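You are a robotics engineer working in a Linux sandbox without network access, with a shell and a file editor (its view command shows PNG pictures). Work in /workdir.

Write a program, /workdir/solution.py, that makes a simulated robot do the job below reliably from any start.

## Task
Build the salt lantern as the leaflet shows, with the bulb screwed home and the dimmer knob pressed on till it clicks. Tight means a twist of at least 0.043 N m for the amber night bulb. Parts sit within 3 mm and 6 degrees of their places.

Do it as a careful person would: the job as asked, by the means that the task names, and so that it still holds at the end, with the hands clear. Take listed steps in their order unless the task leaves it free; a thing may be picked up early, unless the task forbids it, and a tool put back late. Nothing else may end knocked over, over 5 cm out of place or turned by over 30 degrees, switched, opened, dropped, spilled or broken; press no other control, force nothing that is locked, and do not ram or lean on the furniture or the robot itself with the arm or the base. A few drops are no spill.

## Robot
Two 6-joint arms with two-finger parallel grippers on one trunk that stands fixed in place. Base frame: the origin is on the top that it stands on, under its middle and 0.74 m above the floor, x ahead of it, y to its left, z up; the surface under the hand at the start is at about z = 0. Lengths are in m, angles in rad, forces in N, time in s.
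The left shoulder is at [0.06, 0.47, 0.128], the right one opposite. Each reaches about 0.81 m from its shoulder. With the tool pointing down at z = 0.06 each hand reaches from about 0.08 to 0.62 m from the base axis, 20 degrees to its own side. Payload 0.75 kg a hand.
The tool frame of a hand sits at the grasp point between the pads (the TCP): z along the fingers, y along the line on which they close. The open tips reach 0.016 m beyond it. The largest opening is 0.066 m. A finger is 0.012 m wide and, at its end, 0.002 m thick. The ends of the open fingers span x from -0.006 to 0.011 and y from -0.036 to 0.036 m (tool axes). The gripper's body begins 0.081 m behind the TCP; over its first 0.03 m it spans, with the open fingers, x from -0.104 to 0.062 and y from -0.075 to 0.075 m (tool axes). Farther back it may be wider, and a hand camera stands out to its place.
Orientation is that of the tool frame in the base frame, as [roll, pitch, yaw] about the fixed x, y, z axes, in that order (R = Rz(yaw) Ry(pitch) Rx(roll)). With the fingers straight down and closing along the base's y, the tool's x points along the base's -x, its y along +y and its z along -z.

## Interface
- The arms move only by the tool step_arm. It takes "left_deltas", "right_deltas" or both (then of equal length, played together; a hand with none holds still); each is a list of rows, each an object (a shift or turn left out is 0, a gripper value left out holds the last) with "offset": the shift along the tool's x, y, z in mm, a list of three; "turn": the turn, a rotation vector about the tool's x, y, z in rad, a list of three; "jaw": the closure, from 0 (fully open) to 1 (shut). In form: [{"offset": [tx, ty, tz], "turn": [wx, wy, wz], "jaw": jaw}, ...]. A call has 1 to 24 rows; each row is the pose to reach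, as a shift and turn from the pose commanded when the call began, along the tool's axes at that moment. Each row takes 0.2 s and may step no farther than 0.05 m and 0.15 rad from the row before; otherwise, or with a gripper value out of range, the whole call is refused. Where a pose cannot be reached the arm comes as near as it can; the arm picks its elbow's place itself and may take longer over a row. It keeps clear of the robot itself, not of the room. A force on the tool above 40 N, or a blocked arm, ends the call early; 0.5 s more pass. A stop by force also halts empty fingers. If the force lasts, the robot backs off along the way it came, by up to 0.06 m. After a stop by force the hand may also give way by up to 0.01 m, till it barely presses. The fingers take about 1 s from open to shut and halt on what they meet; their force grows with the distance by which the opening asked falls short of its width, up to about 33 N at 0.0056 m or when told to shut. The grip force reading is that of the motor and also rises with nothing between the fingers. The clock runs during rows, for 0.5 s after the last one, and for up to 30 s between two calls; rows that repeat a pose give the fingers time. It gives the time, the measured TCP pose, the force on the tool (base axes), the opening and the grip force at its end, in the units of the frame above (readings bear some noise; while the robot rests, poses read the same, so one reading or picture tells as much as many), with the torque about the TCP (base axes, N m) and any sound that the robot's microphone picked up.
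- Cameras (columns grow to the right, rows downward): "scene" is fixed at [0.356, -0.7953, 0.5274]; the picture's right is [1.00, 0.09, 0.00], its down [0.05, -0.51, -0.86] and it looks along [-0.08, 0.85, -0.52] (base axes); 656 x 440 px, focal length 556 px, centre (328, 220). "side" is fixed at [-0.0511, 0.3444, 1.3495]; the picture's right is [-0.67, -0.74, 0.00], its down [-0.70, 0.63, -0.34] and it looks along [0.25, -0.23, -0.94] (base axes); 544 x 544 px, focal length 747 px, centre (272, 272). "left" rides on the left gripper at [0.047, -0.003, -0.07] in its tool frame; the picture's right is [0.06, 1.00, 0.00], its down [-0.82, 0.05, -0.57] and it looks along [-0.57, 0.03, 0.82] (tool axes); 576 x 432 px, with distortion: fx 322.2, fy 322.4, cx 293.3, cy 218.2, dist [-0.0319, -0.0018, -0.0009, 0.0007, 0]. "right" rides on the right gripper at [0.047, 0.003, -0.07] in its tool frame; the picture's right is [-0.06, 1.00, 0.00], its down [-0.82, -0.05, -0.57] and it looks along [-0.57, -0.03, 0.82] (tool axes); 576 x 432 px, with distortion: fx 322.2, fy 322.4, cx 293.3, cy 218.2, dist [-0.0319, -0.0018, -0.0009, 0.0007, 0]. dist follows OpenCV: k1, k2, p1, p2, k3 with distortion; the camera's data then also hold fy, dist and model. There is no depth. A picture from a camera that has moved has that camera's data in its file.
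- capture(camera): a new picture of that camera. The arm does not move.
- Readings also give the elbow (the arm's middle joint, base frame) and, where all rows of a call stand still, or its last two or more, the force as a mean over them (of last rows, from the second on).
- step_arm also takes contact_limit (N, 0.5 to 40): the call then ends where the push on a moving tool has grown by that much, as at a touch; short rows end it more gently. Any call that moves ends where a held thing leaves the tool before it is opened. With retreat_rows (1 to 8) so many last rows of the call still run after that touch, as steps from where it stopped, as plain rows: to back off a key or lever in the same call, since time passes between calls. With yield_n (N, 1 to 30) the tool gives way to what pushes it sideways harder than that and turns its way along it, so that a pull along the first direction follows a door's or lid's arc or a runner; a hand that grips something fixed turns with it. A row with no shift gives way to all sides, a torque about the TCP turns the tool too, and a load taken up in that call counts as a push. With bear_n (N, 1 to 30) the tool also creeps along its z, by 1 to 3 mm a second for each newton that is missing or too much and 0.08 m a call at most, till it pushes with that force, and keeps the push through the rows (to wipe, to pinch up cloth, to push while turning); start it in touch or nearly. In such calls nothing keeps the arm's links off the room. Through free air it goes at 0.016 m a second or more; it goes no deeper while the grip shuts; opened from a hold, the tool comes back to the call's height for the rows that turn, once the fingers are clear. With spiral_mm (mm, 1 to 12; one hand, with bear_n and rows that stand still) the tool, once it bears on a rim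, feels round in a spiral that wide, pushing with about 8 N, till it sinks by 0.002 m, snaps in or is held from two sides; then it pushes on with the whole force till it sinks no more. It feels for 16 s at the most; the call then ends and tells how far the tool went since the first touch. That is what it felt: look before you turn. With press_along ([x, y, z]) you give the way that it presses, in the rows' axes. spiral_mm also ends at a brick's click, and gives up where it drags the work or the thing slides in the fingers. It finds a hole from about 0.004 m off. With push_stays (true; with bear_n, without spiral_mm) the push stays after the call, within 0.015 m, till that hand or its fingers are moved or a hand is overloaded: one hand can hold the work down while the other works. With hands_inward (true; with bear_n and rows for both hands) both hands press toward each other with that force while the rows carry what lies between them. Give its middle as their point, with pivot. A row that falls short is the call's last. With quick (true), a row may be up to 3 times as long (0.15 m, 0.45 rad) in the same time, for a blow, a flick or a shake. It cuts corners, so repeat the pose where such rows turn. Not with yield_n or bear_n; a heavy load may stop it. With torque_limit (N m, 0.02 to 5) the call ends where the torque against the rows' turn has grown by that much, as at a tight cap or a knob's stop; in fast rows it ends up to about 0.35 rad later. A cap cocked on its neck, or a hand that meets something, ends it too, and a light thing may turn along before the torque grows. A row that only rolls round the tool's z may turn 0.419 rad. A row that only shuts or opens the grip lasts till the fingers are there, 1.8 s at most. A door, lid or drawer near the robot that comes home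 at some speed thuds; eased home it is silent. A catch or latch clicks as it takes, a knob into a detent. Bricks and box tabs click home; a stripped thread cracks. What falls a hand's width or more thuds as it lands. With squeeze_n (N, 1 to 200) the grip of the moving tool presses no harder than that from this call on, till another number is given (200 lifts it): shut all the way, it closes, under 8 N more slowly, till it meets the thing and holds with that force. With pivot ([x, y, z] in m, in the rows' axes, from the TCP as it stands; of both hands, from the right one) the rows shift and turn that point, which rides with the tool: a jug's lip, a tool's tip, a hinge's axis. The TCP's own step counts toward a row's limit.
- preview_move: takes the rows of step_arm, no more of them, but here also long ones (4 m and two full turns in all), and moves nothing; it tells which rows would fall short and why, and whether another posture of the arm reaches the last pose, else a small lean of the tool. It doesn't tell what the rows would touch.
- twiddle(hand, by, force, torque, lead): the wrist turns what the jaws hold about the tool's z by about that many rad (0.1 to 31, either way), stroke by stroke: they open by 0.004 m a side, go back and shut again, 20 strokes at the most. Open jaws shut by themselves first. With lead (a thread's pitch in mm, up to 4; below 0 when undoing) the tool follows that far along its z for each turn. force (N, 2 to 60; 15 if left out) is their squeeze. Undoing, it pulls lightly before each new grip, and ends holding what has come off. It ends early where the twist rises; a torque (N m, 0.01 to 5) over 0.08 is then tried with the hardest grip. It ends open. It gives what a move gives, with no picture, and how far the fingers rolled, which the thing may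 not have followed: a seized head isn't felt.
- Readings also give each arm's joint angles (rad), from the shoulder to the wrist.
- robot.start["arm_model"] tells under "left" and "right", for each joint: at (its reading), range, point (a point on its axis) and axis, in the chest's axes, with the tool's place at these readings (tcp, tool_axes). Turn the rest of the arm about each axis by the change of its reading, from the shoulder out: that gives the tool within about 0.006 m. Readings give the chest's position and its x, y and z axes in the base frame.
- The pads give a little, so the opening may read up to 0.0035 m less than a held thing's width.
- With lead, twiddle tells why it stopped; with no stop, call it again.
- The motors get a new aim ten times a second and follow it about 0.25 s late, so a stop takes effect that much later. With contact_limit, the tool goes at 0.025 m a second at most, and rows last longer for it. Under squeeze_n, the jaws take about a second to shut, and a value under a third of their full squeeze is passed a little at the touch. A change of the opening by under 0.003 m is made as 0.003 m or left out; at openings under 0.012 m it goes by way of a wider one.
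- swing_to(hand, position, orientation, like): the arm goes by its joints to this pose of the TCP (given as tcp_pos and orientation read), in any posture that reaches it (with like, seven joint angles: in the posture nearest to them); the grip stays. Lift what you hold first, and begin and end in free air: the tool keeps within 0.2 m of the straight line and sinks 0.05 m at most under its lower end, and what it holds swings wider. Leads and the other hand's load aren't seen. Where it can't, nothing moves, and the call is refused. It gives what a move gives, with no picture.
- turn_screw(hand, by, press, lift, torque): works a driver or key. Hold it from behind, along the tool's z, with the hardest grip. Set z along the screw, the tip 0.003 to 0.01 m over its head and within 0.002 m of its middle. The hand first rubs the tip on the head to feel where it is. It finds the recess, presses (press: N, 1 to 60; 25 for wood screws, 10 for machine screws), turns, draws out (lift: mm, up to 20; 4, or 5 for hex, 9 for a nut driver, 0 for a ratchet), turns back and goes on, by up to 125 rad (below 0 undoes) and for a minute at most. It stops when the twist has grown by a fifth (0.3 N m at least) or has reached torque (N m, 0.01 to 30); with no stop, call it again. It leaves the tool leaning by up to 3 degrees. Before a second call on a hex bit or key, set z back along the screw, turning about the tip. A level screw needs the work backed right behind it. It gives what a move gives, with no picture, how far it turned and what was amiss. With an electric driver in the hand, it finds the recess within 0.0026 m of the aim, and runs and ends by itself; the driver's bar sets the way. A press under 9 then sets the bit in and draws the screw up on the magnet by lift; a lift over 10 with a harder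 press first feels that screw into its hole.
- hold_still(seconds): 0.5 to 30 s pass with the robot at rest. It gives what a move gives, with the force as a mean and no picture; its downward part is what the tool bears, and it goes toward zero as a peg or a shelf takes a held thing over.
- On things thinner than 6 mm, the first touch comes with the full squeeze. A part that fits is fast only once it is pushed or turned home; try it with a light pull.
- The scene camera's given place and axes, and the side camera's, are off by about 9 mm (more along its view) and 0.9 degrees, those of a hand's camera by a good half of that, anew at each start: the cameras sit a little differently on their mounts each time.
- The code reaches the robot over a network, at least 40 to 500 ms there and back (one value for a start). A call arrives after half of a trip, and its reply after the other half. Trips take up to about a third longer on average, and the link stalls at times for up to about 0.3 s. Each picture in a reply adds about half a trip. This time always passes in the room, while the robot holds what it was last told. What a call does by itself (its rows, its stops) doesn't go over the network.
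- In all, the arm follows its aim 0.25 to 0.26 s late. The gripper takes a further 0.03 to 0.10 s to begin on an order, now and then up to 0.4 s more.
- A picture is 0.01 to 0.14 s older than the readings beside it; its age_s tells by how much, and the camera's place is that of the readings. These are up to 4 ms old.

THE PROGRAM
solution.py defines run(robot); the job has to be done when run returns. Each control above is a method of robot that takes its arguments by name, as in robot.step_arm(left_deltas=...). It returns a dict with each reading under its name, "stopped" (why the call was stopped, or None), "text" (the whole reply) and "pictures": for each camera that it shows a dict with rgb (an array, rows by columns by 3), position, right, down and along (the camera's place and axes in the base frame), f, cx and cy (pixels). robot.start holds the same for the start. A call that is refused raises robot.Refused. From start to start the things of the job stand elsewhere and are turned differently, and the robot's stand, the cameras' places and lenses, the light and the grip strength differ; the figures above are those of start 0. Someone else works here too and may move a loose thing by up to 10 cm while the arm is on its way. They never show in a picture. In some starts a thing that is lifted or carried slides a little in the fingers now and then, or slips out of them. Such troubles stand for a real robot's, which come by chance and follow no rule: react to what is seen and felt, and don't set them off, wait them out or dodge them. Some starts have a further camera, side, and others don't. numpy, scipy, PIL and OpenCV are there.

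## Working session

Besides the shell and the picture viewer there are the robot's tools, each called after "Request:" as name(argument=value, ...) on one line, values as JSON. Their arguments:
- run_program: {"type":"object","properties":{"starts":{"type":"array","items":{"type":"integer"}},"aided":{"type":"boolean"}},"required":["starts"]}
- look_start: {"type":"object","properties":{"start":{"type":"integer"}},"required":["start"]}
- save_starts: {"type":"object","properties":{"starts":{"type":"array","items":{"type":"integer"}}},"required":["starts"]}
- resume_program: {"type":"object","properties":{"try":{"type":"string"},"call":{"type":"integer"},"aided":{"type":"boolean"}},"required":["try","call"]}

Start 0 reads:
time: 0.0
left_tcp_pos: [0.3213, 0.1451, 0.247]
left_orientation: [3.131, -0.009, 3.138]
left_force: [0.8, -0.2, 0.1]
left_wrist_torque: [-0.01, 0.0, -0.01]
left_finger_gap: 0.066
left_gripper_force: 0.0
left_joint angles: [0.894, 0.216, 0.0, 1.227, 0.0, 1.714, 0.888]
left_elbow: [0.1371, 0.375, 0.4081]
right_tcp_pos: [0.317, -0.1549, 0.2261]
right_orientation: [-3.131, -0.009, -3.136]
right_force: [-0.8, 0.1, 0.4]
right_wrist_torque: [0.03, 0.01, 0.01]
right_finger_gap: 0.066
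right_gripper_force: 0.1
right_joint angles: [0.887, 0.171, 0.0, 1.36, 0.0, 1.627, 0.881]
right_elbow: [0.1291, -0.3851, 0.414]
chest position: [0.0001, -0.0, 0.128]
chest axes: [[1.0, 0.0, 0.0], [0.0, 1.0, 0.0], [0.0, 0.0, 1.0]]
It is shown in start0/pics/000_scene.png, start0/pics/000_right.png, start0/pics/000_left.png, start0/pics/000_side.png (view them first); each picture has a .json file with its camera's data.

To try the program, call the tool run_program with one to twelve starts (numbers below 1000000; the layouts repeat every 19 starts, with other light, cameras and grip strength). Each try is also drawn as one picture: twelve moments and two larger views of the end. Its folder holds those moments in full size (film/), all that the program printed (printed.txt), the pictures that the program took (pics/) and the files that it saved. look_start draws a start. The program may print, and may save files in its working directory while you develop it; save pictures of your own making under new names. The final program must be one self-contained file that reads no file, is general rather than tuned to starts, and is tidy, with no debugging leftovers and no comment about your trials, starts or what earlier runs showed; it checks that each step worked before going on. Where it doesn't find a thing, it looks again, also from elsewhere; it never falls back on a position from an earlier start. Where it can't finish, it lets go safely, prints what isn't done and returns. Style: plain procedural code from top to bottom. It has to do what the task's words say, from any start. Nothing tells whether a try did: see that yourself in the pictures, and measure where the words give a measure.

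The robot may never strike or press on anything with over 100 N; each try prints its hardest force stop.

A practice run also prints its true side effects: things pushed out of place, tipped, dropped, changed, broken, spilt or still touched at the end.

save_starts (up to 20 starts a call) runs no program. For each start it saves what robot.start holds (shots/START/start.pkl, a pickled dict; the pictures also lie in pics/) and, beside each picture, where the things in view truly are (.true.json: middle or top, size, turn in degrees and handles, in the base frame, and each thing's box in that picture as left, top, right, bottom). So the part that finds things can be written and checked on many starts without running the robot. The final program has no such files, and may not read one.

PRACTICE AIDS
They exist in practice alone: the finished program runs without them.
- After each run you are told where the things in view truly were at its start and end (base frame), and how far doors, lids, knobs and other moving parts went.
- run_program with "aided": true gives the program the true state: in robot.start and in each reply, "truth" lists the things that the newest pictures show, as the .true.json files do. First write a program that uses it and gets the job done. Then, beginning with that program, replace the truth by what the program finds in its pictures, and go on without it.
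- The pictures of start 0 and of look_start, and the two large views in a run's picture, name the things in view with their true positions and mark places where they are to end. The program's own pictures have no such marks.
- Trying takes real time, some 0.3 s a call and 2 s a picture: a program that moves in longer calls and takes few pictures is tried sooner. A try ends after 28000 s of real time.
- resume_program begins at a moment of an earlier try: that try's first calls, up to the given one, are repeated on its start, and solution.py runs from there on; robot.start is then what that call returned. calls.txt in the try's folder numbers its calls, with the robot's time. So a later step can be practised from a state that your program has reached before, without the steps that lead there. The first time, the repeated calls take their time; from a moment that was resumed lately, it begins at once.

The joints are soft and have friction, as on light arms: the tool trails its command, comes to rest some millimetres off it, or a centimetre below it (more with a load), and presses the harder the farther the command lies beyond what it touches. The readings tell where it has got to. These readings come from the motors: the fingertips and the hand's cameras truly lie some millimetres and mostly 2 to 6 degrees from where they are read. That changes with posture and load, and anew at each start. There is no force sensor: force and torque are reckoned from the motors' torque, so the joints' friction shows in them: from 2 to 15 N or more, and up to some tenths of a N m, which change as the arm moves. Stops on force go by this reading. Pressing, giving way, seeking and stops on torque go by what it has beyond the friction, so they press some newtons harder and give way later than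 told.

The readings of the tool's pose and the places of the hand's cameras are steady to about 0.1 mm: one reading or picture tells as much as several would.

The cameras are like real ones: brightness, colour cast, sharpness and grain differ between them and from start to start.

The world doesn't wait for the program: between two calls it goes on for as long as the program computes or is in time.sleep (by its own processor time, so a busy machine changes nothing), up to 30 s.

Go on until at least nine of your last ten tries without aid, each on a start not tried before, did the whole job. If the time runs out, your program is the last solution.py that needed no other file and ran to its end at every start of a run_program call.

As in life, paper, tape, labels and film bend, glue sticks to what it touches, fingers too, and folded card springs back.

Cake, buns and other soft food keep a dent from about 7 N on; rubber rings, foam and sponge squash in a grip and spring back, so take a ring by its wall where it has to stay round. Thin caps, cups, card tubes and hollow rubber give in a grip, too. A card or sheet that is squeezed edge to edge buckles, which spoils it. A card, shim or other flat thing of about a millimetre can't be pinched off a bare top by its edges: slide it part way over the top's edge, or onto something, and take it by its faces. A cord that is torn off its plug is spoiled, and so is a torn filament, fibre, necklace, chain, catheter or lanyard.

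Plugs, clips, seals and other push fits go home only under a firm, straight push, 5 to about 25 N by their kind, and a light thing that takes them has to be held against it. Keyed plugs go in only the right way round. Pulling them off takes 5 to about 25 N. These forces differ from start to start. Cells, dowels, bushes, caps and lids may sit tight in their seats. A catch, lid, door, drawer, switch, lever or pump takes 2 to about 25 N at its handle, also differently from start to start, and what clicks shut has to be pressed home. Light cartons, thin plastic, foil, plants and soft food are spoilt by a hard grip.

```bash
cd /workdir; ls -laR . | head -50; cat start0/pics/*.json; nproc; free -g; python3 -c "import sys; print(sys.version)"; pip list 2>/dev/null
```

```text
.:
total 16
drwxr-xr-x  4 agent agent 4096 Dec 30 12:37 .
drwxr-xr-x 22 root  root  4096 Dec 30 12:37 ..
drwxr-xr-x  2 agent agent 4096 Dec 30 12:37 pics
drwxr-xr-x  3 agent agent 4096 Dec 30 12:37 start0

./pics:
total 8
drwxr-xr-x 2 agent agent 4096 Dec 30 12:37 .
drwxr-xr-x 4 agent agent 4096 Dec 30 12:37 ..

./start0:
total 12
drwxr-xr-x 3 agent agent 4096 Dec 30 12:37 .
drwxr-xr-x 4 agent agent 4096 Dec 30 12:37 ..
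drwxr-xr-x 2 agent agent 4096 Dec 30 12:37 pics

./start0/pics:
total 1532
drwxr-xr-x 2 agent agent   4096 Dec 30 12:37 .
drwxr-xr-x 3 agent agent   4096 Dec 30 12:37 ..
-rw-r--r-- 1 agent agent    273 Jan  1  1970 000_left.json
-rw-r--r-- 1 agent agent 330005 Jan  1  1970 000_left.png
-rw-r--r-- 1 agent agent    281 Jan  1  1970 000_right.json
-rw-r--r-- 1 agent agent 286818 Jan  1  1970 000_right.png
-rw-r--r-- 1 agent agent    196 Jan  1  1970 000_scene.json
-rw-r--r-- 1 agent agent 464688 Jan  1  1970 000_scene.png
-rw-r--r-- 1 agent agent    199 Jan  1  1970 000_side.json
-rw-r--r-- 1 agent agent 450782 Jan  1  1970 000_side.png
{"position": [0.275, 0.141, 0.317], "right": [-0.0551, 0.9984, 0.0123], "down": [0.8214, 0.0383, 0.569], "along": [0.5676, 0.0415, -0.8223], "f": 322.2, "cx": 293.3, "cy": 218.2, "fy": 322.4, "dist": [-0.0319, -0.0018, -0.0009, 0.0007, 0], "model": "radial", "age_s": 0.02}{"position": [0.2702, -0.1526, 0.2955], "right": [0.0547, 0.9985, -0.0104], "down": [0.8213, -0.0391, 0.5692], "along": [0.5679, -0.0397, -0.8222], "f": 322.2, "cx": 293.3, "cy": 218.2, "fy": 322.4, "dist": [-0.0319, -0.0018, -0.0009, 0.0007, 0], "model": "radial", "age_s": 0.025}{"position": [0.356, -0.7953, 0.5274], "right": [0.9961, 0.0888, 0.0], "down": [0.0458, -0.5142, -0.8564], "along": [-0.076, 0.8531, -0.5163], "f": 556.2, "cx": 328.0, "cy": 220.0, "age_s": 0.028}{"position": [-0.0511, 0.3444, 1.3495], "right": [-0.6723, -0.7403, 0.0], "down": [-0.6969, 0.6329, -0.3374], "along": [0.2498, -0.2268, -0.9414], "f": 747.3, "cx": 272.0, "cy": 272.0, "age_s": 0.04}2
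               total        used        free      shared  buff/cache   available
Mem:               3           0           3           0           0           3
Swap:              0           0           0
3.13.15 (main, Aug  5 2026, 12:25:43) [GCC 15.3.0]
```

View /workdir/start0/pics/000_scene.png

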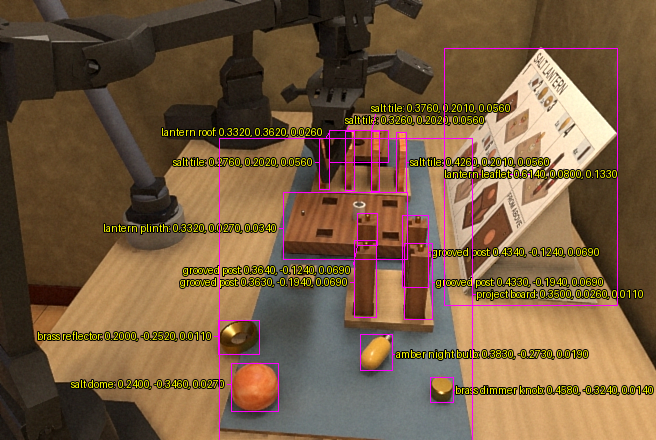

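View /workdir/start0/pics/000_side.png

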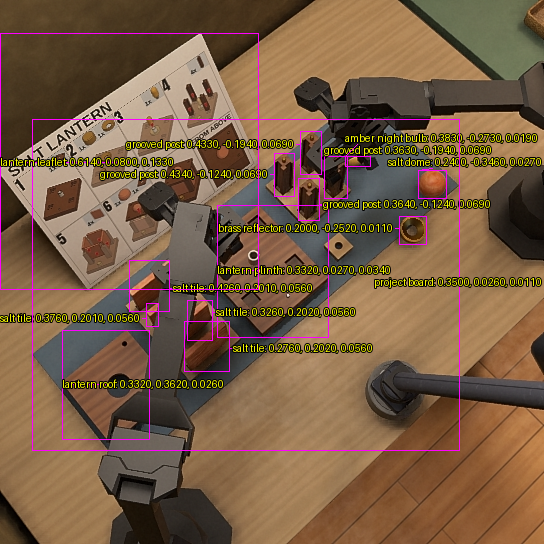

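View /workdir/start0/pics/000_left.png

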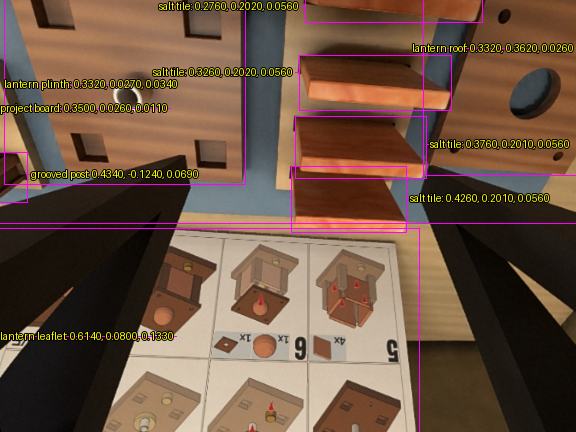

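View /workdir/start0/pics/000_right.png

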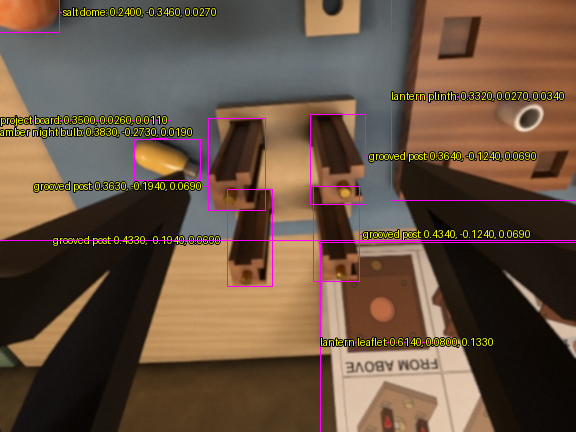

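Request:
save_starts(starts=[0,1,2,3,4,5,6,7,8,9,10,11,12,13,14,15,16,17,18])

```text
shots/0: start.pkl, pics/000_scene.true.json, pics/000_right.true.json, pics/000_left.true.json, pics/000_side.true.json
shots/1: start.pkl, pics/000_scene.true.json, pics/000_right.true.json, pics/000_left.true.json, pics/000_side.true.json
shots/2: start.pkl, pics/000_scene.true.json, pics/000_right.true.json, pics/000_left.true.json, pics/000_side.true.json
shots/3: start.pkl, pics/000_scene.true.json, pics/000_right.true.json, pics/000_left.true.json, pics/000_side.true.json
shots/4: start.pkl, pics/000_scene.true.json, pics/000_right.true.json, pics/000_left.true.json, pics/000_side.true.json
shots/5: start.pkl, pics/000_scene.true.json, pics/000_right.true.json, pics/000_left.true.json, pics/000_side.true.json
shots/6: start.pkl, pics/000_scene.true.json, pics/000_right.true.json, pics/000_left.true.json, pics/000_side.true.json
shots/7: start.pkl, pics/000_scene.true.json, pics/000_right.true.json, pics/000_left.true.json, pics/000_side.true.json
shots/8: start.pkl, pics/000_scene.true.json, pics/000_right.true.json, pics/000_left.true.json, pics/000_side.true.json
shots/9: start.pkl, pics/000_scene.true.json, pics/000_right.true.json, pics/000_left.true.json, pics/000_side.true.json
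shots/10: start.pkl, pics/000_scene.true.json, pics/000_right.true.json, pics/000_left.true.json, pics/000_side.true.json
shots/11: start.pkl, pics/000_scene.true.json, pics/000_right.true.json, pics/000_left.true.json, pics/000_side.true.json
shots/12: start.pkl, pics/000_scene.true.json, pics/000_right.true.json, pics/000_left.true.json, pics/000_side.true.json
shots/13: start.pkl, pics/000_scene.true.json, pics/000_right.true.json, pics/000_left.true.json, pics/000_side.true.json
shots/14: start.pkl, pics/000_scene.true.json, pics/000_right.true.json, pics/000_left.true.json, pics/000_side.true.json
shots/15: start.pkl, pics/000_scene.true.json, pics/000_right.true.json, pics/000_left.true.json, pics/000_side.true.json
shots/16: start.pkl, pics/000_scene.true.json, pics/000_right.true.json, pics/000_left.true.json, pics/000_side.true.json
shots/17: start.pkl, pics/000_scene.true.json, pics/000_right.true.json, pics/000_left.true.json, pics/000_side.true.json
shots/18: start.pkl, pics/000_scene.true.json, pics/000_right.true.json, pics/000_left.true.json, pics/000_side.true.json
```

```bash
cd /workdir; ls -R shots/0; cat shots/0/pics/000_scene.true.json; python3 -c "
import pickle
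s=pickle.load(open('shots/0/start.pkl','rb'))
for k,v in s.items():
    if k=='pictures':
        for c,p in v.items():
            print(c,{kk:(vv.shape if kk=='rgb' else vv) for kk,vv in p.items()})
    else: print(k,repr(v))
import numpy,scipy,cv2,PIL
print(numpy.__version__,scipy.__version__,cv2.__version__,PIL.__version__)
"; python3 -c "help('modules')" 2>/dev/null | tail -80; which gcc g++ cc
```

```text
shots/0:
pics
start.pkl

shots/0/pics:
000_left.json
000_left.png
000_left.true.json
000_right.json
000_right.png
000_right.true.json
000_scene.json
000_scene.png
000_scene.true.json
000_side.json
000_side.png
000_side.true.json
{"time_s": 0.0, "things": [{"name": "lantern plinth", "centre": [0.332, 0.027, 0.034], "size": [0.164, 0.2, 0.056], "yaw": -90.0, "tilt": 0, "foot_top_z": [0.006, 0.062], "box": [283, 192, 407, 259]}, {"name": "brass reflector", "centre": [0.2, -0.252, 0.011], "size": [0.052, 0.052, 0.012], "yaw": 133.0, "tilt": 11, "foot_top_z": [-0.002, 0.023], "box": [218, 320, 259, 354]}, {"name": "grooved post", "centre": [0.364, -0.124, 0.069], "size": [0.026, 0.026, 0.126], "yaw": -90.0, "tilt": 0, "foot_top_z": [0.006, 0.132], "box": [357, 213, 377, 245]}, {"name": "grooved post", "centre": [0.363, -0.194, 0.069], "size": [0.026, 0.026, 0.126], "yaw": -90.0, "tilt": 0, "foot_top_z": [0.006, 0.132], "box": [354, 240, 376, 317]}, {"name": "grooved post", "centre": [0.434, -0.124, 0.069], "size": [0.026, 0.026, 0.126], "yaw": -90.0, "tilt": 0, "foot_top_z": [0.006, 0.132], "box": [402, 215, 428, 287]}, {"name": "grooved post", "centre": [0.433, -0.194, 0.069], "size": [0.026, 0.026, 0.126], "yaw": -90.0, "tilt": 0, "foot_top_z": [0.006, 0.132], "box": [404, 243, 432, 319]}, {"name": "salt tile", "centre": [0.276, 0.202, 0.056], "size": [0.09, 0.012,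 0.1], "yaw": -90.0, "tilt": 0, "foot_top_z": [0.006, 0.106], "box": [319, 138, 329, 189]}, {"name": "salt tile", "centre": [0.326, 0.202, 0.056], "size": [0.09, 0.012, 0.1], "yaw": -90.0, "tilt": 0, "foot_top_z": [0.006, 0.106], "box": [345, 131, 354, 190]}, {"name": "salt tile", "centre": [0.376, 0.201, 0.056], "size": [0.09, 0.012, 0.1], "yaw": -90.0, "tilt": 0, "foot_top_z": [0.006, 0.106], "box": [371, 131, 379, 191]}, {"name": "salt tile", "centre": [0.426, 0.201, 0.056], "size": [0.09, 0.012, 0.1], "yaw": -90.0, "tilt": 0, "foot_top_z": [0.006, 0.106], "box": [396, 132, 406, 192]}, {"name": "lantern roof", "centre": [0.332, 0.362, 0.026], "size": [0.146, 0.146, 0.012], "yaw": -90.0, "tilt": 0, "foot_top_z": [0.02, 0.032], "box": [329, 130, 388, 162]}, {"name": "salt dome", "centre": [0.24, -0.346, 0.027], "size": [0.054, 0.054, 0.042], "yaw": 77.0, "tilt": 0, "foot_top_z": [0.006, 0.049], "box": [231, 363, 278, 411]}, {"name": "amber night bulb", "centre": [0.383, -0.273, 0.019], "size": [0.026, 0.026, 0.06], "yaw": 68.0, "tilt": 90, "foot_top_z": [0.006, 0.032], "box": [360, 334, 392, 370]}, {"name": "brass dimmer knob", "centre": [0.458, -0.324, 0.014], "size": [0.026, 0.026, 0.016], "yaw": 37.0, "tilt": 0, "foot_top_z": [0.006, 0.022], "box": [430, 377, 453, 402]}, {"name": "project board", "centre": [0.35, 0.026, 0.011], "size": [0.84, 0.28, 0.021], "yaw": -90.0, "tilt": 0, "foot_top_z": [0.0, 0.021], "box": [219, 138, 472, 440]}, {"name": "lantern leaflet", "centre": [0.614, 0.08, 0.133], "size": [0.42, 0.193, 0.265], "yaw": -92.0, "tilt": 0, "foot_top_z": [0.0, 0.265], "box": [444, 48, 617, 305]}]}stopped None
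text 'time: 0.0\nleft_tcp_pos: [0.3213, 0.1451, 0.247]\nleft_orientation: [3.131, -0.009, 3.138]\nleft_force: [0.8, -0.2, 0.1]\nleft_wrist_torque: [-0.01, 0.0, -0.01]\nleft_finger_gap: 0.066\nleft_gripper_force: 0.0\nleft_joint angles: [0.894, 0.216, 0.0, 1.227, 0.0, 1.714, 0.888]\nleft_elbow: [0.1371, 0.375, 0.4081]\nright_tcp_pos: [0.317, -0.1549, 0.2261]\nright_orientation: [-3.131, -0.009, -3.136]\nright_force: [-0.8, 0.1, 0.4]\nright_wrist_torque: [0.03, 0.01, 0.01]\nright_finger_gap: 0.066\nright_gripper_force: 0.1\nright_joint angles: [0.887, 0.171, 0.0, 1.36, 0.0, 1.627, 0.881]\nright_elbow: [0.1291, -0.3851, 0.414]\nchest position: [0.0001, -0.0, 0.128]\nchest axes: [[1.0, 0.0, 0.0], [0.0, 1.0, 0.0], [0.0, 0.0, 1.0]]'
time 0.0
left_tcp_pos [0.3213, 0.1451, 0.247]
left_orientation [3.131, -0.009, 3.138]
left_force [0.8, -0.2, 0.1]
left_wrist_torque [-0.01, 0.0, -0.01]
left_finger_gap 0.066
left_gripper_force 0.0
left_joint angles [0.894, 0.216, 0.0, 1.227, 0.0, 1.714, 0.888]
left_elbow [0.1371, 0.375, 0.4081]
right_tcp_pos [0.317, -0.1549, 0.2261]
right_orientation [-3.131, -0.009, -3.136]
right_force [-0.8, 0.1, 0.4]
right_wrist_torque [0.03, 0.01, 0.01]
right_finger_gap 0.066
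right_gripper_force 0.1
right_joint angles [0.887, 0.171, 0.0, 1.36, 0.0, 1.627, 0.881]
right_elbow [0.1291, -0.3851, 0.414]
chest position [0.0001, -0.0, 0.128]
chest axes [[1.0, 0.0, 0.0], [0.0, 1.0, 0.0], [0.0, 0.0, 1.0]]
scene {'position': array([ 0.356 , -0.7953,  0.5274]), 'right': array([0.9961, 0.0888, 0.    ]), 'down': array([ 0.0458, -0.5142, -0.8564]), 'along': array([-0.076 ,  0.8531, -0.5163]), 'f': 556.2, 'cx': 328.0, 'cy': 220.0, 'age_s': 0.028, 'rgb': (440, 656, 3)}
right {'position': array([ 0.2702, -0.1526,  0.2955]), 'right': array([ 0.0547,  0.9985, -0.0104]), 'down': array([ 0.8213, -0.0391,  0.5692]), 'along': array([ 0.5679, -0.0397, -0.8222]), 'f': 322.2, 'cx': 293.3, 'cy': 218.2, 'fy': 322.4, 'dist': array([-0.0319, -0.0018, -0.0009,  0.0007,  0.    ]), 'model': 'radial', 'age_s': 0.025, 'rgb': (432, 576, 3)}
left {'position': array([0.275, 0.141, 0.317]), 'right': array([-0.0551,  0.9984,  0.0123]), 'down': array([0.8214, 0.0383, 0.569 ]), 'along': array([ 0.5676,  0.0415, -0.8223]), 'f': 322.2, 'cx': 293.3, 'cy': 218.2, 'fy': 322.4, 'dist': array([-0.0319, -0.0018, -0.0009,  0.0007,  0.    ]), 'model': 'radial', 'age_s': 0.02, 'rgb': (432, 576, 3)}
side {'position': array([-0.0511,  0.3444,  1.3495]), 'right': array([-0.6723, -0.7403,  0.    ]), 'down': array([-0.6969,  0.6329, -0.3374]), 'along': array([ 0.2498, -0.2268, -0.9414]), 'f': 747.3, 'cx': 272.0, 'cy': 272.0, 'age_s': 0.04, 'rgb': (544, 544, 3)}
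arm_model {'left': {'at': [0.89343, 0.2159, 0.0, 1.22627, 0.0007, 1.71444, 0.88855], 'range': [[-3.05433, 3.05433], [-1.81514, 1.22173], [0.0, 0.0], [0.03491, 3.10669], [-3.05433, 3.05433], [-1.8326, 2.19911], [-3.05433, 3.05433]], 'point': [[0.06, 0.47, -0.048], [0.06, 0.47, 0.0], [0.06, 0.47, 0.0], [0.1367, 0.3746, 0.2803], [0.2611, 0.22, 0.3059], [0.3232, 0.1428, 0.3188], [0.3222, 0.144, 0.214]], 'axis': [[0.0, 0.0, -1.0], [0.7792, 0.6268, 0.0], [0.0, 0.0, 0.0], [0.7792, 0.6268, 0.0], [-0.6216, 0.7727, -0.1282], [0.7792, 0.6267, -0.0006], [0.0099, -0.0113, 0.9999]], 'slides': [False, False, False, False, False, False, False], 'tcp': [0.3213, 0.145, 0.119], 'tool_axes': [[-1.0, 0.004, 0.0092], [0.0041, 0.9999, 0.0113], [-0.0091, 0.0113, -0.9999]]}, 'right': {'at': [0.88663, 0.17122, 0.0, 1.35874, 0.00052, 1.62647, 0.88052], 'range': [[-3.05433, 3.05433], [-1.81514, 1.22173], [0.0, 0.0], [0.03491, 3.10669], [-3.05433, 3.05433], [-1.8326, 2.19911], [-3.05433, 3.05433]], 'point': [[0.06, -0.47, -0.048], [0.06, -0.47, 0.0], [0.06, -0.47, 0.0], [0.1294, -0.3849, 0.2855], [0.2557, -0.23, 0.2937], [0.3188, -0.1526, 0.2978], [0.3178, -0.1538, 0.193]], 'axis': [[0.0, 0.0, 1.0], [-0.775, 0.632, 0.0], [0.0, 0.0, 0.0], [-0.775, 0.632, 0.0], [0.6314, 0.7743, 0.0408], [-0.775, 0.632, 0.0005], [-0.0097, -0.0112, -0.9999]], 'slides': [False, False, False, False, False, False, False], 'tcp': [0.3169, -0.1548, 0.098], 'tool_axes': [[-0.9999, -0.0053, 0.009], [-0.0054, 0.9999, -0.0111], [-0.0089, -0.0112, -0.9999]]}}
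2.3.5 1.16.1 4.12.0 12.3.0
__future__          _string             fileinput           resource
__hello__           _strptime           fnmatch             rlcompleter
__phello__          _struct             fractions           robot_link
_abc                _suggestions        fsspec              runpy
_aix_support        _symtable           ftplib              sched
_android_support    _sysconfig          functools           scipy
_apple_support      _sysconfigdata__linux_x86_64-linux-gnu gc                  secrets
_ast                _testbuffer         genericpath         select
_asyncio            _testcapi           getopt              selectors
_bisect             _testclinic         getpass             shelve
_blake2             _testclinic_limited gettext             shlex
_bz2                _testexternalinspection glfw                shutil
_codecs             _testimportmultiple glob                signal
_codecs_cn          _testinternalcapi   graphlib            site
_codecs_hk          _testlimitedcapi    grp                 smtplib
_codecs_iso2022     _testmultiphase     gzip                socket
_codecs_jp          _testsinglephase    hashlib             socketserver
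_codecs_kr          _thread             heapq               sqlite3
_codecs_tw          _threading_local    hmac                sre_compile
_collections        _tokenize           html                sre_constants
_collections_abc    _tracemalloc        http                sre_parse
_colorize           _typing             idlelib             ssl
_compat_pickle      _uuid               imaplib             stat
_compression        _warnings           importlib           statistics
_contextvars        _weakref            importlib_resources string
_csv                _weakrefset         inspect             stringprep
_ctypes             _xxtestfuzz         io                  struct
_ctypes_test        _zoneinfo           ipaddress           subprocess
_curses             abc                 itertools           symtable
_curses_panel       absl                json                sys
_datetime           antigravity         keyword             sysconfig
_dbm                argparse            linecache           syslog
_decimal            array               locale              tabnanny
_elementtree        ast                 logging             tarfile
_functools          asyncio             lzma                tempfile
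_gdbm               atexit              mailbox             termios
_hashlib            base64              marshal             test
_heapq              bdb                 math                textwrap
_imp                binascii            mimetypes           this
_interpchannels     bisect              mmap                threading
_interpqueues       builtins            modulefinder        time
_interpreters       bz2                 mujoco              timeit
_io                 cProfile            multiprocessing     tkinter
_ios_support        calendar            netrc               token
_json               cmath               ntpath              tokenize
_locale             cmd                 nturl2path          tomllib
_lsprof             code                numbers             trace
_lzma               codecs              numpy               traceback
_markupbase         codeop              opcode              tracemalloc
_md5                collections         operator            tty
_multibytecodec     colorsys            optparse            turtle
_multiprocessing    compileall          os                  turtledemo
_opcode             concurrent          pathlib             types
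_opcode_metadata    configparser        pdb                 typing
_operator           contextlib          pickle              typing_extensions
_osx_support        contextvars         pickletools         unicodedata
_pickle             copy                pkgutil             unittest
_posixshmem         copyreg             platform            urllib
_posixsubprocess    csv                 plistlib            uuid
_py_abc             ctypes              poplib              venv
_pydatetime         curses              posix               warnings
_pydecimal          cv2                 posixpath           wave
_pyio               dataclasses         pprint              weakref
_pylong             datetime            profile             webbrowser
_pyrepl             dbm                 pstats              wsgiref
_queue              decimal             pty                 xml
_random             difflib             pwd                 xmlrpc
_sha1               dis                 py_compile          xxlimited
_sha2               doctest             pyclbr              xxlimited_35
_sha3               email               pydoc               xxsubtype
_signal             encodings           pydoc_data          zipapp
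_sitebuiltins       ensurepip           pyexpat             zipfile
_socket             enum                queue               zipimport
_sqlite3            errno               quopri              zipp
_sre                etils               random              zlib
_ssl                faulthandler        re                  zoneinfo

Enter any module name to get more help.  Or, type "modules spam" to search
for modules whose name or summary contain the string "spam".
which: no gcc in (/usr/local/sbin:/usr/local/bin:/usr/sbin:/usr/bin:/sbin:/bin)
which: no g++ in (/usr/local/sbin:/usr/local/bin:/usr/sbin:/usr/bin:/sbin:/bin)
which: no cc in (/usr/local/sbin:/usr/local/bin:/usr/sbin:/usr/bin:/sbin:/bin)
```

```bash
cd /workdir; mkdir -p tools v; cat > tools/starts.py <<'E'
import pickle,json,glob,numpy as np,cv2
for i in range(19):
    s=pickle.load(open(f'shots/{i}/start.pkl','rb'))
    T={}
    for f in glob.glob(f'shots/{i}/pics/*.true.json'):
        for t in json.load(open(f))['things']:
            T[(t['name'],tuple(t['centre']))]=t
    print('== start',i,list(s['pictures']), s['left_tcp_pos'],s['right_tcp_pos'],s['chest position'], s['arm_model']['left']['point'][1], s['arm_model']['right']['point'][1], s['pictures']['scene']['position'],s['pictures']['scene']['rgb'].shape,s['pictures']['left']['rgb'].shape,s['pictures']['left']['f'])
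    for k,t in sorted(T.items()):
        print('   ',t['name'],t['centre'],t['size'],t['yaw'],t['tilt'],t['foot_top_z'],{k:v for k,v in t.items() if k not in ('name','centre','size','yaw','tilt','foot_top_z','box')} or '')
E
python3 tools/starts.py > v/starts.txt; grep == v/starts.txt; sed -n 18,90p v/starts.txt; grep -h -o '^    [a-z ]*' v/starts.txt | sort | uniq -c
```

```text
== start 0 ['scene', 'right', 'left', 'side'] [0.3213, 0.1451, 0.247] [0.317, -0.1549, 0.2261] [0.0001, -0.0, 0.128] [0.06, 0.47, 0.0] [0.06, -0.47, 0.0] [ 0.356  -0.7953  0.5274] (440, 656, 3) (432, 576, 3) 322.2
== start 1 ['scene', 'right', 'left', 'side'] [0.3149, 0.1594, 0.227] [0.2779, -0.0766, 0.2573] [-0.0001, -0.0001, 0.1282] [0.06, 0.47, 0.0] [0.06, -0.47, 0.0] [ 0.5043 -0.776   0.3675] (440, 656, 3) (432, 576, 3) 322.2
== start 2 ['scene', 'right', 'left', 'side'] [0.3324, 0.1175, 0.2266] [0.3289, -0.1289, 0.2274] [0.0, 0.0001, 0.128] [0.06, 0.47, 0.0] [0.06, -0.47, 0.0] [-0.3275 -0.5459  0.4143] (440, 656, 3) (432, 576, 3) 322.2
== start 3 ['scene', 'right', 'left', 'side'] [0.2871, 0.2068, 0.306] [0.3408, -0.0904, 0.2259] [-0.0, -0.0001, 0.1279] [0.06, 0.47, 0.0] [0.06, -0.47, 0.0] [-0.3304 -0.5015  0.5431] (440, 656, 3) (432, 576, 3) 322.2
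== start 4 ['scene', 'right', 'left', 'side'] [0.323, 0.1423, 0.2266] [0.3661, -0.1996, 0.227] [-0.0, -0.0001, 0.128] [0.06, 0.47, 0.0] [0.06, -0.47, 0.0] [ 0.1988 -0.8098  0.5041] (440, 656, 3) (432, 576, 3) 322.2
== start 5 ['scene', 'right', 'left', 'side'] [0.3279, 0.1298, 0.2269] [0.3131, -0.1633, 0.2806] [0.0001, -0.0001, 0.1283] [0.06, 0.47, 0.0] [0.06, -0.47, 0.0] [ 0.0338 -0.8279  0.3828] (440, 656, 3) (432, 576, 3) 322.2
== start 6 ['scene', 'right', 'left', 'side'] [0.3239, 0.1397, 0.2258] [0.3383, -0.0984, 0.2249] [-0.0001, -0.0001, 0.1279] [0.06, 0.47, 0.0] [0.06, -0.47, 0.0] [-0.2815 -0.59    0.5588] (440, 656, 3) (432, 576, 3) 322.2
== start 7 ['scene', 'right', 'left', 'side'] [0.3835, 0.3272, 0.2275] [0.351, -0.0415, 0.2254] [0.0002, 0.0, 0.1279] [0.06, 0.47, 0.0] [0.06, -0.47, 0.0] [ 0.335  -0.7884  0.3873] (440, 656, 3) (432, 576, 3) 322.2
== start 8 ['scene', 'right', 'left', 'side'] [0.3456, 0.0693, 0.2259] [0.3252, -0.2626, 0.291] [-0.0001, -0.0001, 0.1279] [0.06, 0.47, 0.0] [0.06, -0.47, 0.0] [ 0.2406 -0.8223  0.5366] (440, 656, 3) (432, 576, 3) 322.2
== start 9 ['scene', 'right', 'left', 'side'] [0.3222, 0.1421, 0.2265] [0.2728, -0.0942, 0.2803] [-0.0001, -0.0, 0.1279] [0.06, 0.47, 0.0] [0.06, -0.47, 0.0] [ 0.5195 -1.1067  0.5939] (440, 656, 3) (432, 576, 3) 322.2
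== start 10 ['scene', 'right', 'left', 'side'] [0.3057, 0.1776, 0.2853] [0.3264, -0.1341, 0.226] [-0.0001, 0.0, 0.128] [0.06, 0.47, 0.0] [0.06, -0.47, 0.0] [ 0.0911 -0.8253  0.4139] (440, 656, 3) (432, 576, 3) 322.2
== start 11 ['scene', 'right', 'left', 'side'] [0.3132, 0.1632, 0.2814] [0.332, -0.1179, 0.2254] [0.0002, -0.0002, 0.128] [0.06, 0.47, 0.0] [0.06, -0.47, 0.0] [ 0.4576 -0.8336  0.4869] (440, 656, 3) (432, 576, 3) 322.2
== start 12 ['scene', 'right', 'left', 'side'] [0.327, 0.1313, 0.2253] [0.332, -0.1195, 0.2255] [-0.0002, 0.0, 0.128] [0.06, 0.47, 0.0] [0.06, -0.47, 0.0] [ 0.1302 -0.7673  0.435 ] (440, 656, 3) (432, 576, 3) 322.2
== start 13 ['scene', 'right', 'left', 'side'] [0.3364, 0.2484, 0.2748] [0.3401, -0.0914, 0.2258] [-0.0, -0.0001, 0.128] [0.06, 0.47, 0.0] [0.06, -0.47, 0.0] [-0.3156 -0.5445  0.5291] (440, 656, 3) (432, 576, 3) 322.2
== start 14 ['scene', 'right', 'left', 'side'] [0.3602, 0.2099, 0.2257] [0.3316, -0.1197, 0.2617] [-0.0002, 0.0, 0.128] [0.06, 0.47, 0.0] [0.06, -0.47, 0.0] [ 0.2688 -1.1056  0.6691] (440, 656, 3) (432, 576, 3) 322.2
== start 15 ['scene', 'right', 'left', 'side'] [0.342, 0.0851, 0.2507] [0.3123, -0.1647, 0.2602] [0.0, 0.0, 0.128] [0.06, 0.47, 0.0] [0.06, -0.47, 0.0] [ 0.2745 -0.8251  0.5275] (440, 656, 3) (432, 576, 3) 322.2
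== start 16 ['scene', 'right', 'left', 'side'] [0.3507, 0.0333, 0.2271] [0.2761, -0.2213, 0.312] [-0.0002, 0.0002, 0.1279] [0.06, 0.47, 0.0] [0.06, -0.47, 0.0] [ 0.533  -0.7704  0.4784] (440, 656, 3) (432, 576, 3) 322.2
== start 17 ['scene', 'right', 'left', 'side'] [0.3459, 0.065, 0.2243] [0.3347, -0.2504, 0.2782] [-0.0, 0.0002, 0.128] [0.06, 0.47, 0.0] [0.06, -0.47, 0.0] [ 0.5689 -0.796   0.5335] (440, 656, 3) (432, 576, 3) 322.2
== start 18 ['scene', 'right', 'left', 'side'] [0.3322, 0.2537, 0.2567] [0.2883, -0.0167, 0.2259] [-0.0, -0.0001, 0.128] [0.06, 0.47, 0.0] [0.06, -0.47, 0.0] [-0.2777 -0.5642  0.369 ] (440, 656, 3) (432, 576, 3) 322.2
== start 1 ['scene', 'right', 'left', 'side'] [0.3149, 0.1594, 0.227] [0.2779, -0.0766, 0.2573] [-0.0001, -0.0001, 0.1282] [0.06, 0.47, 0.0] [0.06, -0.47, 0.0] [ 0.5043 -0.776   0.3675] (440, 656, 3) (432, 576, 3) 322.2
    amber night bulb [0.434, -0.283, 0.019] [0.026, 0.026, 0.06] 44.0 90 [0.006, 0.032] 
    brass dimmer knob [0.488, -0.254, 0.014] [0.026, 0.026, 0.016] -160.0 0 [0.006, 0.022] 
    brass reflector [0.218, -0.157, 0.012] [0.052, 0.052, 0.012] -29.0 0 [0.006, 0.018] 
    grooved post [0.371, -0.17, 0.069] [0.026, 0.026, 0.126] -90.0 0 [0.006, 0.132] 
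    grooved post [0.371, -0.1, 0.069] [0.026, 0.026, 0.126] -90.0 0 [0.006, 0.132] 
    grooved post [0.441, -0.17, 0.069] [0.026, 0.026, 0.126] -90.0 0 [0.006, 0.132] 
    grooved post [0.441, -0.1, 0.069] [0.026, 0.026, 0.126] -90.0 0 [0.006, 0.132] 
    lantern leaflet [0.618, 0.028, 0.133] [0.42, 0.193, 0.265] -90.0 0 [0.0, 0.265] 
    lantern plinth [0.304, 0.042, 0.034] [0.164, 0.2, 0.056] 12.0 0 [0.006, 0.062] 
    lantern roof [0.336, 0.385, 0.026] [0.146, 0.146, 0.012] -90.0 0 [0.02, 0.032] 
    project board [0.356, 0.05, 0.011] [0.84, 0.28, 0.021] -90.0 0 [0.0, 0.021] 
    salt dome [0.237, -0.296, 0.027] [0.054, 0.054, 0.042] -46.0 0 [0.006, 0.049] 
    salt tile [0.281, 0.225, 0.056] [0.09, 0.012, 0.1] -90.0 0 [0.006, 0.106] 
    salt tile [0.331, 0.225, 0.056] [0.09, 0.012, 0.1] -90.0 0 [0.006, 0.106] 
    salt tile [0.381, 0.225, 0.056] [0.09, 0.012, 0.1] -90.0 0 [0.006, 0.106] 
    salt tile [0.431, 0.225, 0.056] [0.09, 0.012, 0.1] -90.0 0 [0.006, 0.106] 
== start 2 ['scene', 'right', 'left', 'side'] [0.3324, 0.1175, 0.2266] [0.3289, -0.1289, 0.2274] [0.0, 0.0001, 0.128] [0.06, 0.47, 0.0] [0.06, -0.47, 0.0] [-0.3275 -0.5459  0.4143] (440, 656, 3) (432, 576, 3) 322.2
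    amber night bulb [0.482, -0.254, 0.019] [0.026, 0.026, 0.06] -106.0 90 [0.006, 0.032] 
    brass dimmer knob [0.394, -0.278, 0.014] [0.026, 0.026, 0.016] 101.0 0 [0.006, 0.022] 
    brass reflector [0.216, -0.237, 0.012] [0.052, 0.052, 0.012] -37.0 0 [0.006, 0.018] 
    grooved post [0.361, -0.15, 0.069] [0.026, 0.026, 0.126] -90.0 0 [0.006, 0.132] 
    grooved post [0.362, -0.22, 0.069] [0.026, 0.026, 0.126] -90.0 0 [0.006, 0.132] 
    grooved post [0.431, -0.149, 0.069] [0.026, 0.026, 0.126] -90.0 0 [0.006, 0.132] 
    grooved post [0.432, -0.219, 0.069] [0.026, 0.026, 0.126] -90.0 0 [0.006, 0.132] 
    lantern leaflet [0.623, 0.023, 0.133] [0.42, 0.193, 0.265] -90.0 0 [0.0, 0.265] 
    lantern plinth [0.34, -0.007, 0.034] [0.164, 0.2, 0.056] 100.0 0 [0.006, 0.062] 
    lantern roof [0.323, 0.335, 0.026] [0.146, 0.146, 0.012] -90.0 0 [0.02, 0.032] 
    project board [0.345, 0.0, 0.011] [0.84, 0.28, 0.021] -90.0 0 [0.0, 0.021] 
    salt dome [0.258, -0.323, 0.027] [0.054, 0.054, 0.042] -63.0 0 [0.006, 0.049] 
    salt tile [0.269, 0.174, 0.056] [0.09, 0.012, 0.1] -90.0 0 [0.006, 0.106] 
    salt tile [0.319, 0.175, 0.056] [0.09, 0.012, 0.1] -90.0 0 [0.006, 0.106] 
    salt tile [0.369, 0.175, 0.056] [0.09, 0.012, 0.1] -90.0 0 [0.006, 0.106] 
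    salt tile [0.419, 0.176, 0.056] [0.09, 0.012, 0.1] -90.0 0 [0.006, 0.106] 
== start 3 ['scene', 'right', 'left', 'side'] [0.2871, 0.2068, 0.306] [0.3408, -0.0904, 0.2259] [-0.0, -0.0001, 0.1279] [0.06, 0.47, 0.0] [0.06, -0.47, 0.0] [-0.3304 -0.5015  0.5431] (440, 656, 3) (432, 576, 3) 322.2
    amber night bulb [0.383, -0.314, 0.019] [0.026, 0.026, 0.06] 155.0 90 [0.006, 0.032] 
    brass dimmer knob [0.204, -0.02, 0.008] [0.026, 0.026, 0.016] -113.0 0 [0.0, 0.016] 
    brass reflector [0.241, -0.134, 0.012] [0.052, 0.052, 0.012] 18.0 0 [0.006, 0.018] 
    grooved post [0.373, -0.124, 0.069] [0.026, 0.026, 0.126] -90.0 0 [0.006, 0.132] 
    grooved post [0.373, -0.054, 0.069] [0.026, 0.026, 0.126] -90.0 0 [0.006, 0.132] 
    grooved post [0.443, -0.124, 0.069] [0.026, 0.026, 0.126] -90.0 0 [0.006, 0.132] 
    grooved post [0.443, -0.054, 0.069] [0.026, 0.026, 0.126] -90.0 0 [0.006, 0.132] 
    lantern leaflet [0.611, 0.1, 0.133] [0.42, 0.193, 0.265] -90.0 0 [0.0, 0.265] 
    lantern plinth [0.325, 0.108, 0.034] [0.164, 0.2, 0.056] -100.0 0 [0.006, 0.062] 
    lantern roof [0.339, 0.431, 0.026] [0.146, 0.146, 0.012] -90.0 0 [0.02, 0.032] 
    project board [0.358, 0.096, 0.011] [0.84, 0.28, 0.021] -90.0 0 [0.0, 0.021] 
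    salt dome [0.239, -0.249, 0.027] [0.054, 0.054, 0.042] -99.0 0 [0.006, 0.049] 
    salt tile [0.283, 0.271, 0.056] [0.09, 0.012, 0.1] -90.0 0 [0.006, 0.106] 
    salt tile [0.333, 0.271, 0.056] [0.09, 0.012, 0.1] -90.0 0 [0.006, 0.106] 
    salt tile [0.383, 0.271, 0.056] [0.09, 0.012, 0.1] -90.0 0 [0.006, 0.106] 
    salt tile [0.433, 0.271, 0.056] [0.09, 0.012, 0.1] -90.0 0 [0.006, 0.106] 
== start 4 ['scene', 'right', 'left', 'side'] [0.323, 0.1423, 0.2266] [0.3661, -0.1996, 0.227] [-0.0, -0.0001, 0.128] [0.06, 0.47, 0.0] [0.06, -0.47, 0.0] [ 0.1988 -0.8098  0.5041] (440, 656, 3) (432, 576, 3) 322.2
    amber night bulb [0.119, -0.193, 0.013] [0.026, 0.026, 0.06] 11.0 90 [-0.005, 0.031] 
    brass dimmer knob [0.413, -0.284, 0.014] [0.026, 0.026, 0.016] -40.0 0 [0.006, 0.022] 
    brass reflector [0.082, -0.208, 0.006] [0.052, 0.052, 0.012] 4.0 0 [0.0, 0.012] 
    grooved post [0.321, -0.22, 0.069] [0.026, 0.026, 0.126] -90.0 0 [0.006, 0.132] 
    grooved post [0.321, -0.15, 0.069] [0.026, 0.026, 0.126] -90.0 0 [0.006, 0.132] 
    grooved post [0.391, -0.22, 0.069] [0.026, 0.026, 0.126] -90.0 0 [0.006, 0.132] 
    grooved post [0.391, -0.15, 0.069] [0.026, 0.026, 0.126] -90.0 0 [0.006, 0.132] 
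    lantern leaflet [0.567, 0.03, 0.133] [0.42, 0.193, 0.265] -89.0 0 [0.0, 0.265] 
    lantern plinth [0.261, 0.007, 0.034] [0.164, 0.2, 0.056] -174.0 0 [0.006, 0.062] 
    lantern roof [0.286, 0.335, 0.026] [0.146, 0.146, 0.012] -90.0 0 [0.02, 0.032] 
    project board [0.306, 0.0, 0.011] [0.84, 0.28, 0.021] -90.0 0 [0.0, 0.021] 
    salt dome [0.184, -0.365, 0.027] [0.054, 0.054, 0.042] 120.0 0 [0.006, 0.049] 
    salt tile [0.231, 0.175, 0.056] [0.09, 0.012, 0.1] -90.0 0 [0.006, 0.106] 
    salt tile [0.281, 0.175, 0.056] [0.09, 0.012, 0.1] -90.0 0 [0.006, 0.106] 
    salt tile [0.331, 0.175, 0.056] [0.09, 0.012, 0.1] -90.0 0 [0.006, 0.106] 
    salt tile [0.381, 0.175, 0.056] [0.09, 0.012, 0.1] -90.0 0 [0.006, 0.106] 
== start 5 ['scene', 'right', 'left', 'side'] [0.3279, 0.1298, 0.2269] [0.3131, -0.1633, 0.2806] [0.0001, -0.0001, 0.1283] [0.06, 0.47, 0.0] [0.06, -0.47, 0.0] [ 0.0338 -0.8279  0.3828] (440, 656, 3) (432, 576, 3) 322.2
    amber night bulb [0.314, -0.299, 0.019] [0.026, 0.026, 0.06] -86.0 90 [0.006, 0.032] 
    brass dimmer knob [0.342, -0.362, 0.014] [0.026, 0.026, 0.016] -178.0 0 [0.006, 0.022] 
    brass reflector [0.134, -0.241, 0.009] [0.052, 0.052, 0.012] 23.0 7 [-0.001, 0.02] 
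    grooved post [0.31, -0.211, 0.069] [0.026, 0.026, 0.126] -91.0 0 [0.006, 0.132] 
     19     amber night bulb 
     19     brass dimmer knob 
     19     brass reflector 
     76     grooved post 
     19     lantern leaflet 
     19     lantern plinth 
     19     lantern roof 
     19     project board 
     19     salt dome 
     76     salt tile 
```

```bash
cd /workdir; python3 -c "
import cv2,numpy as np
ims=[cv2.resize(cv2.imread(f'shots/{i}/pics/000_scene.png'),(492,330),interpolation=cv2.INTER_AREA) for i in range(19)]
ims.append(ims[0]*0)
for i in range(19): cv2.putText(ims[i],str(i),(5,25),0,0.9,(0,255,0),2)
cv2.imwrite('v/m.png',np.vstack([np.hstack(ims[r*4:r*4+4]) for r in range(5)]))
"
```

```text
(no output)
```

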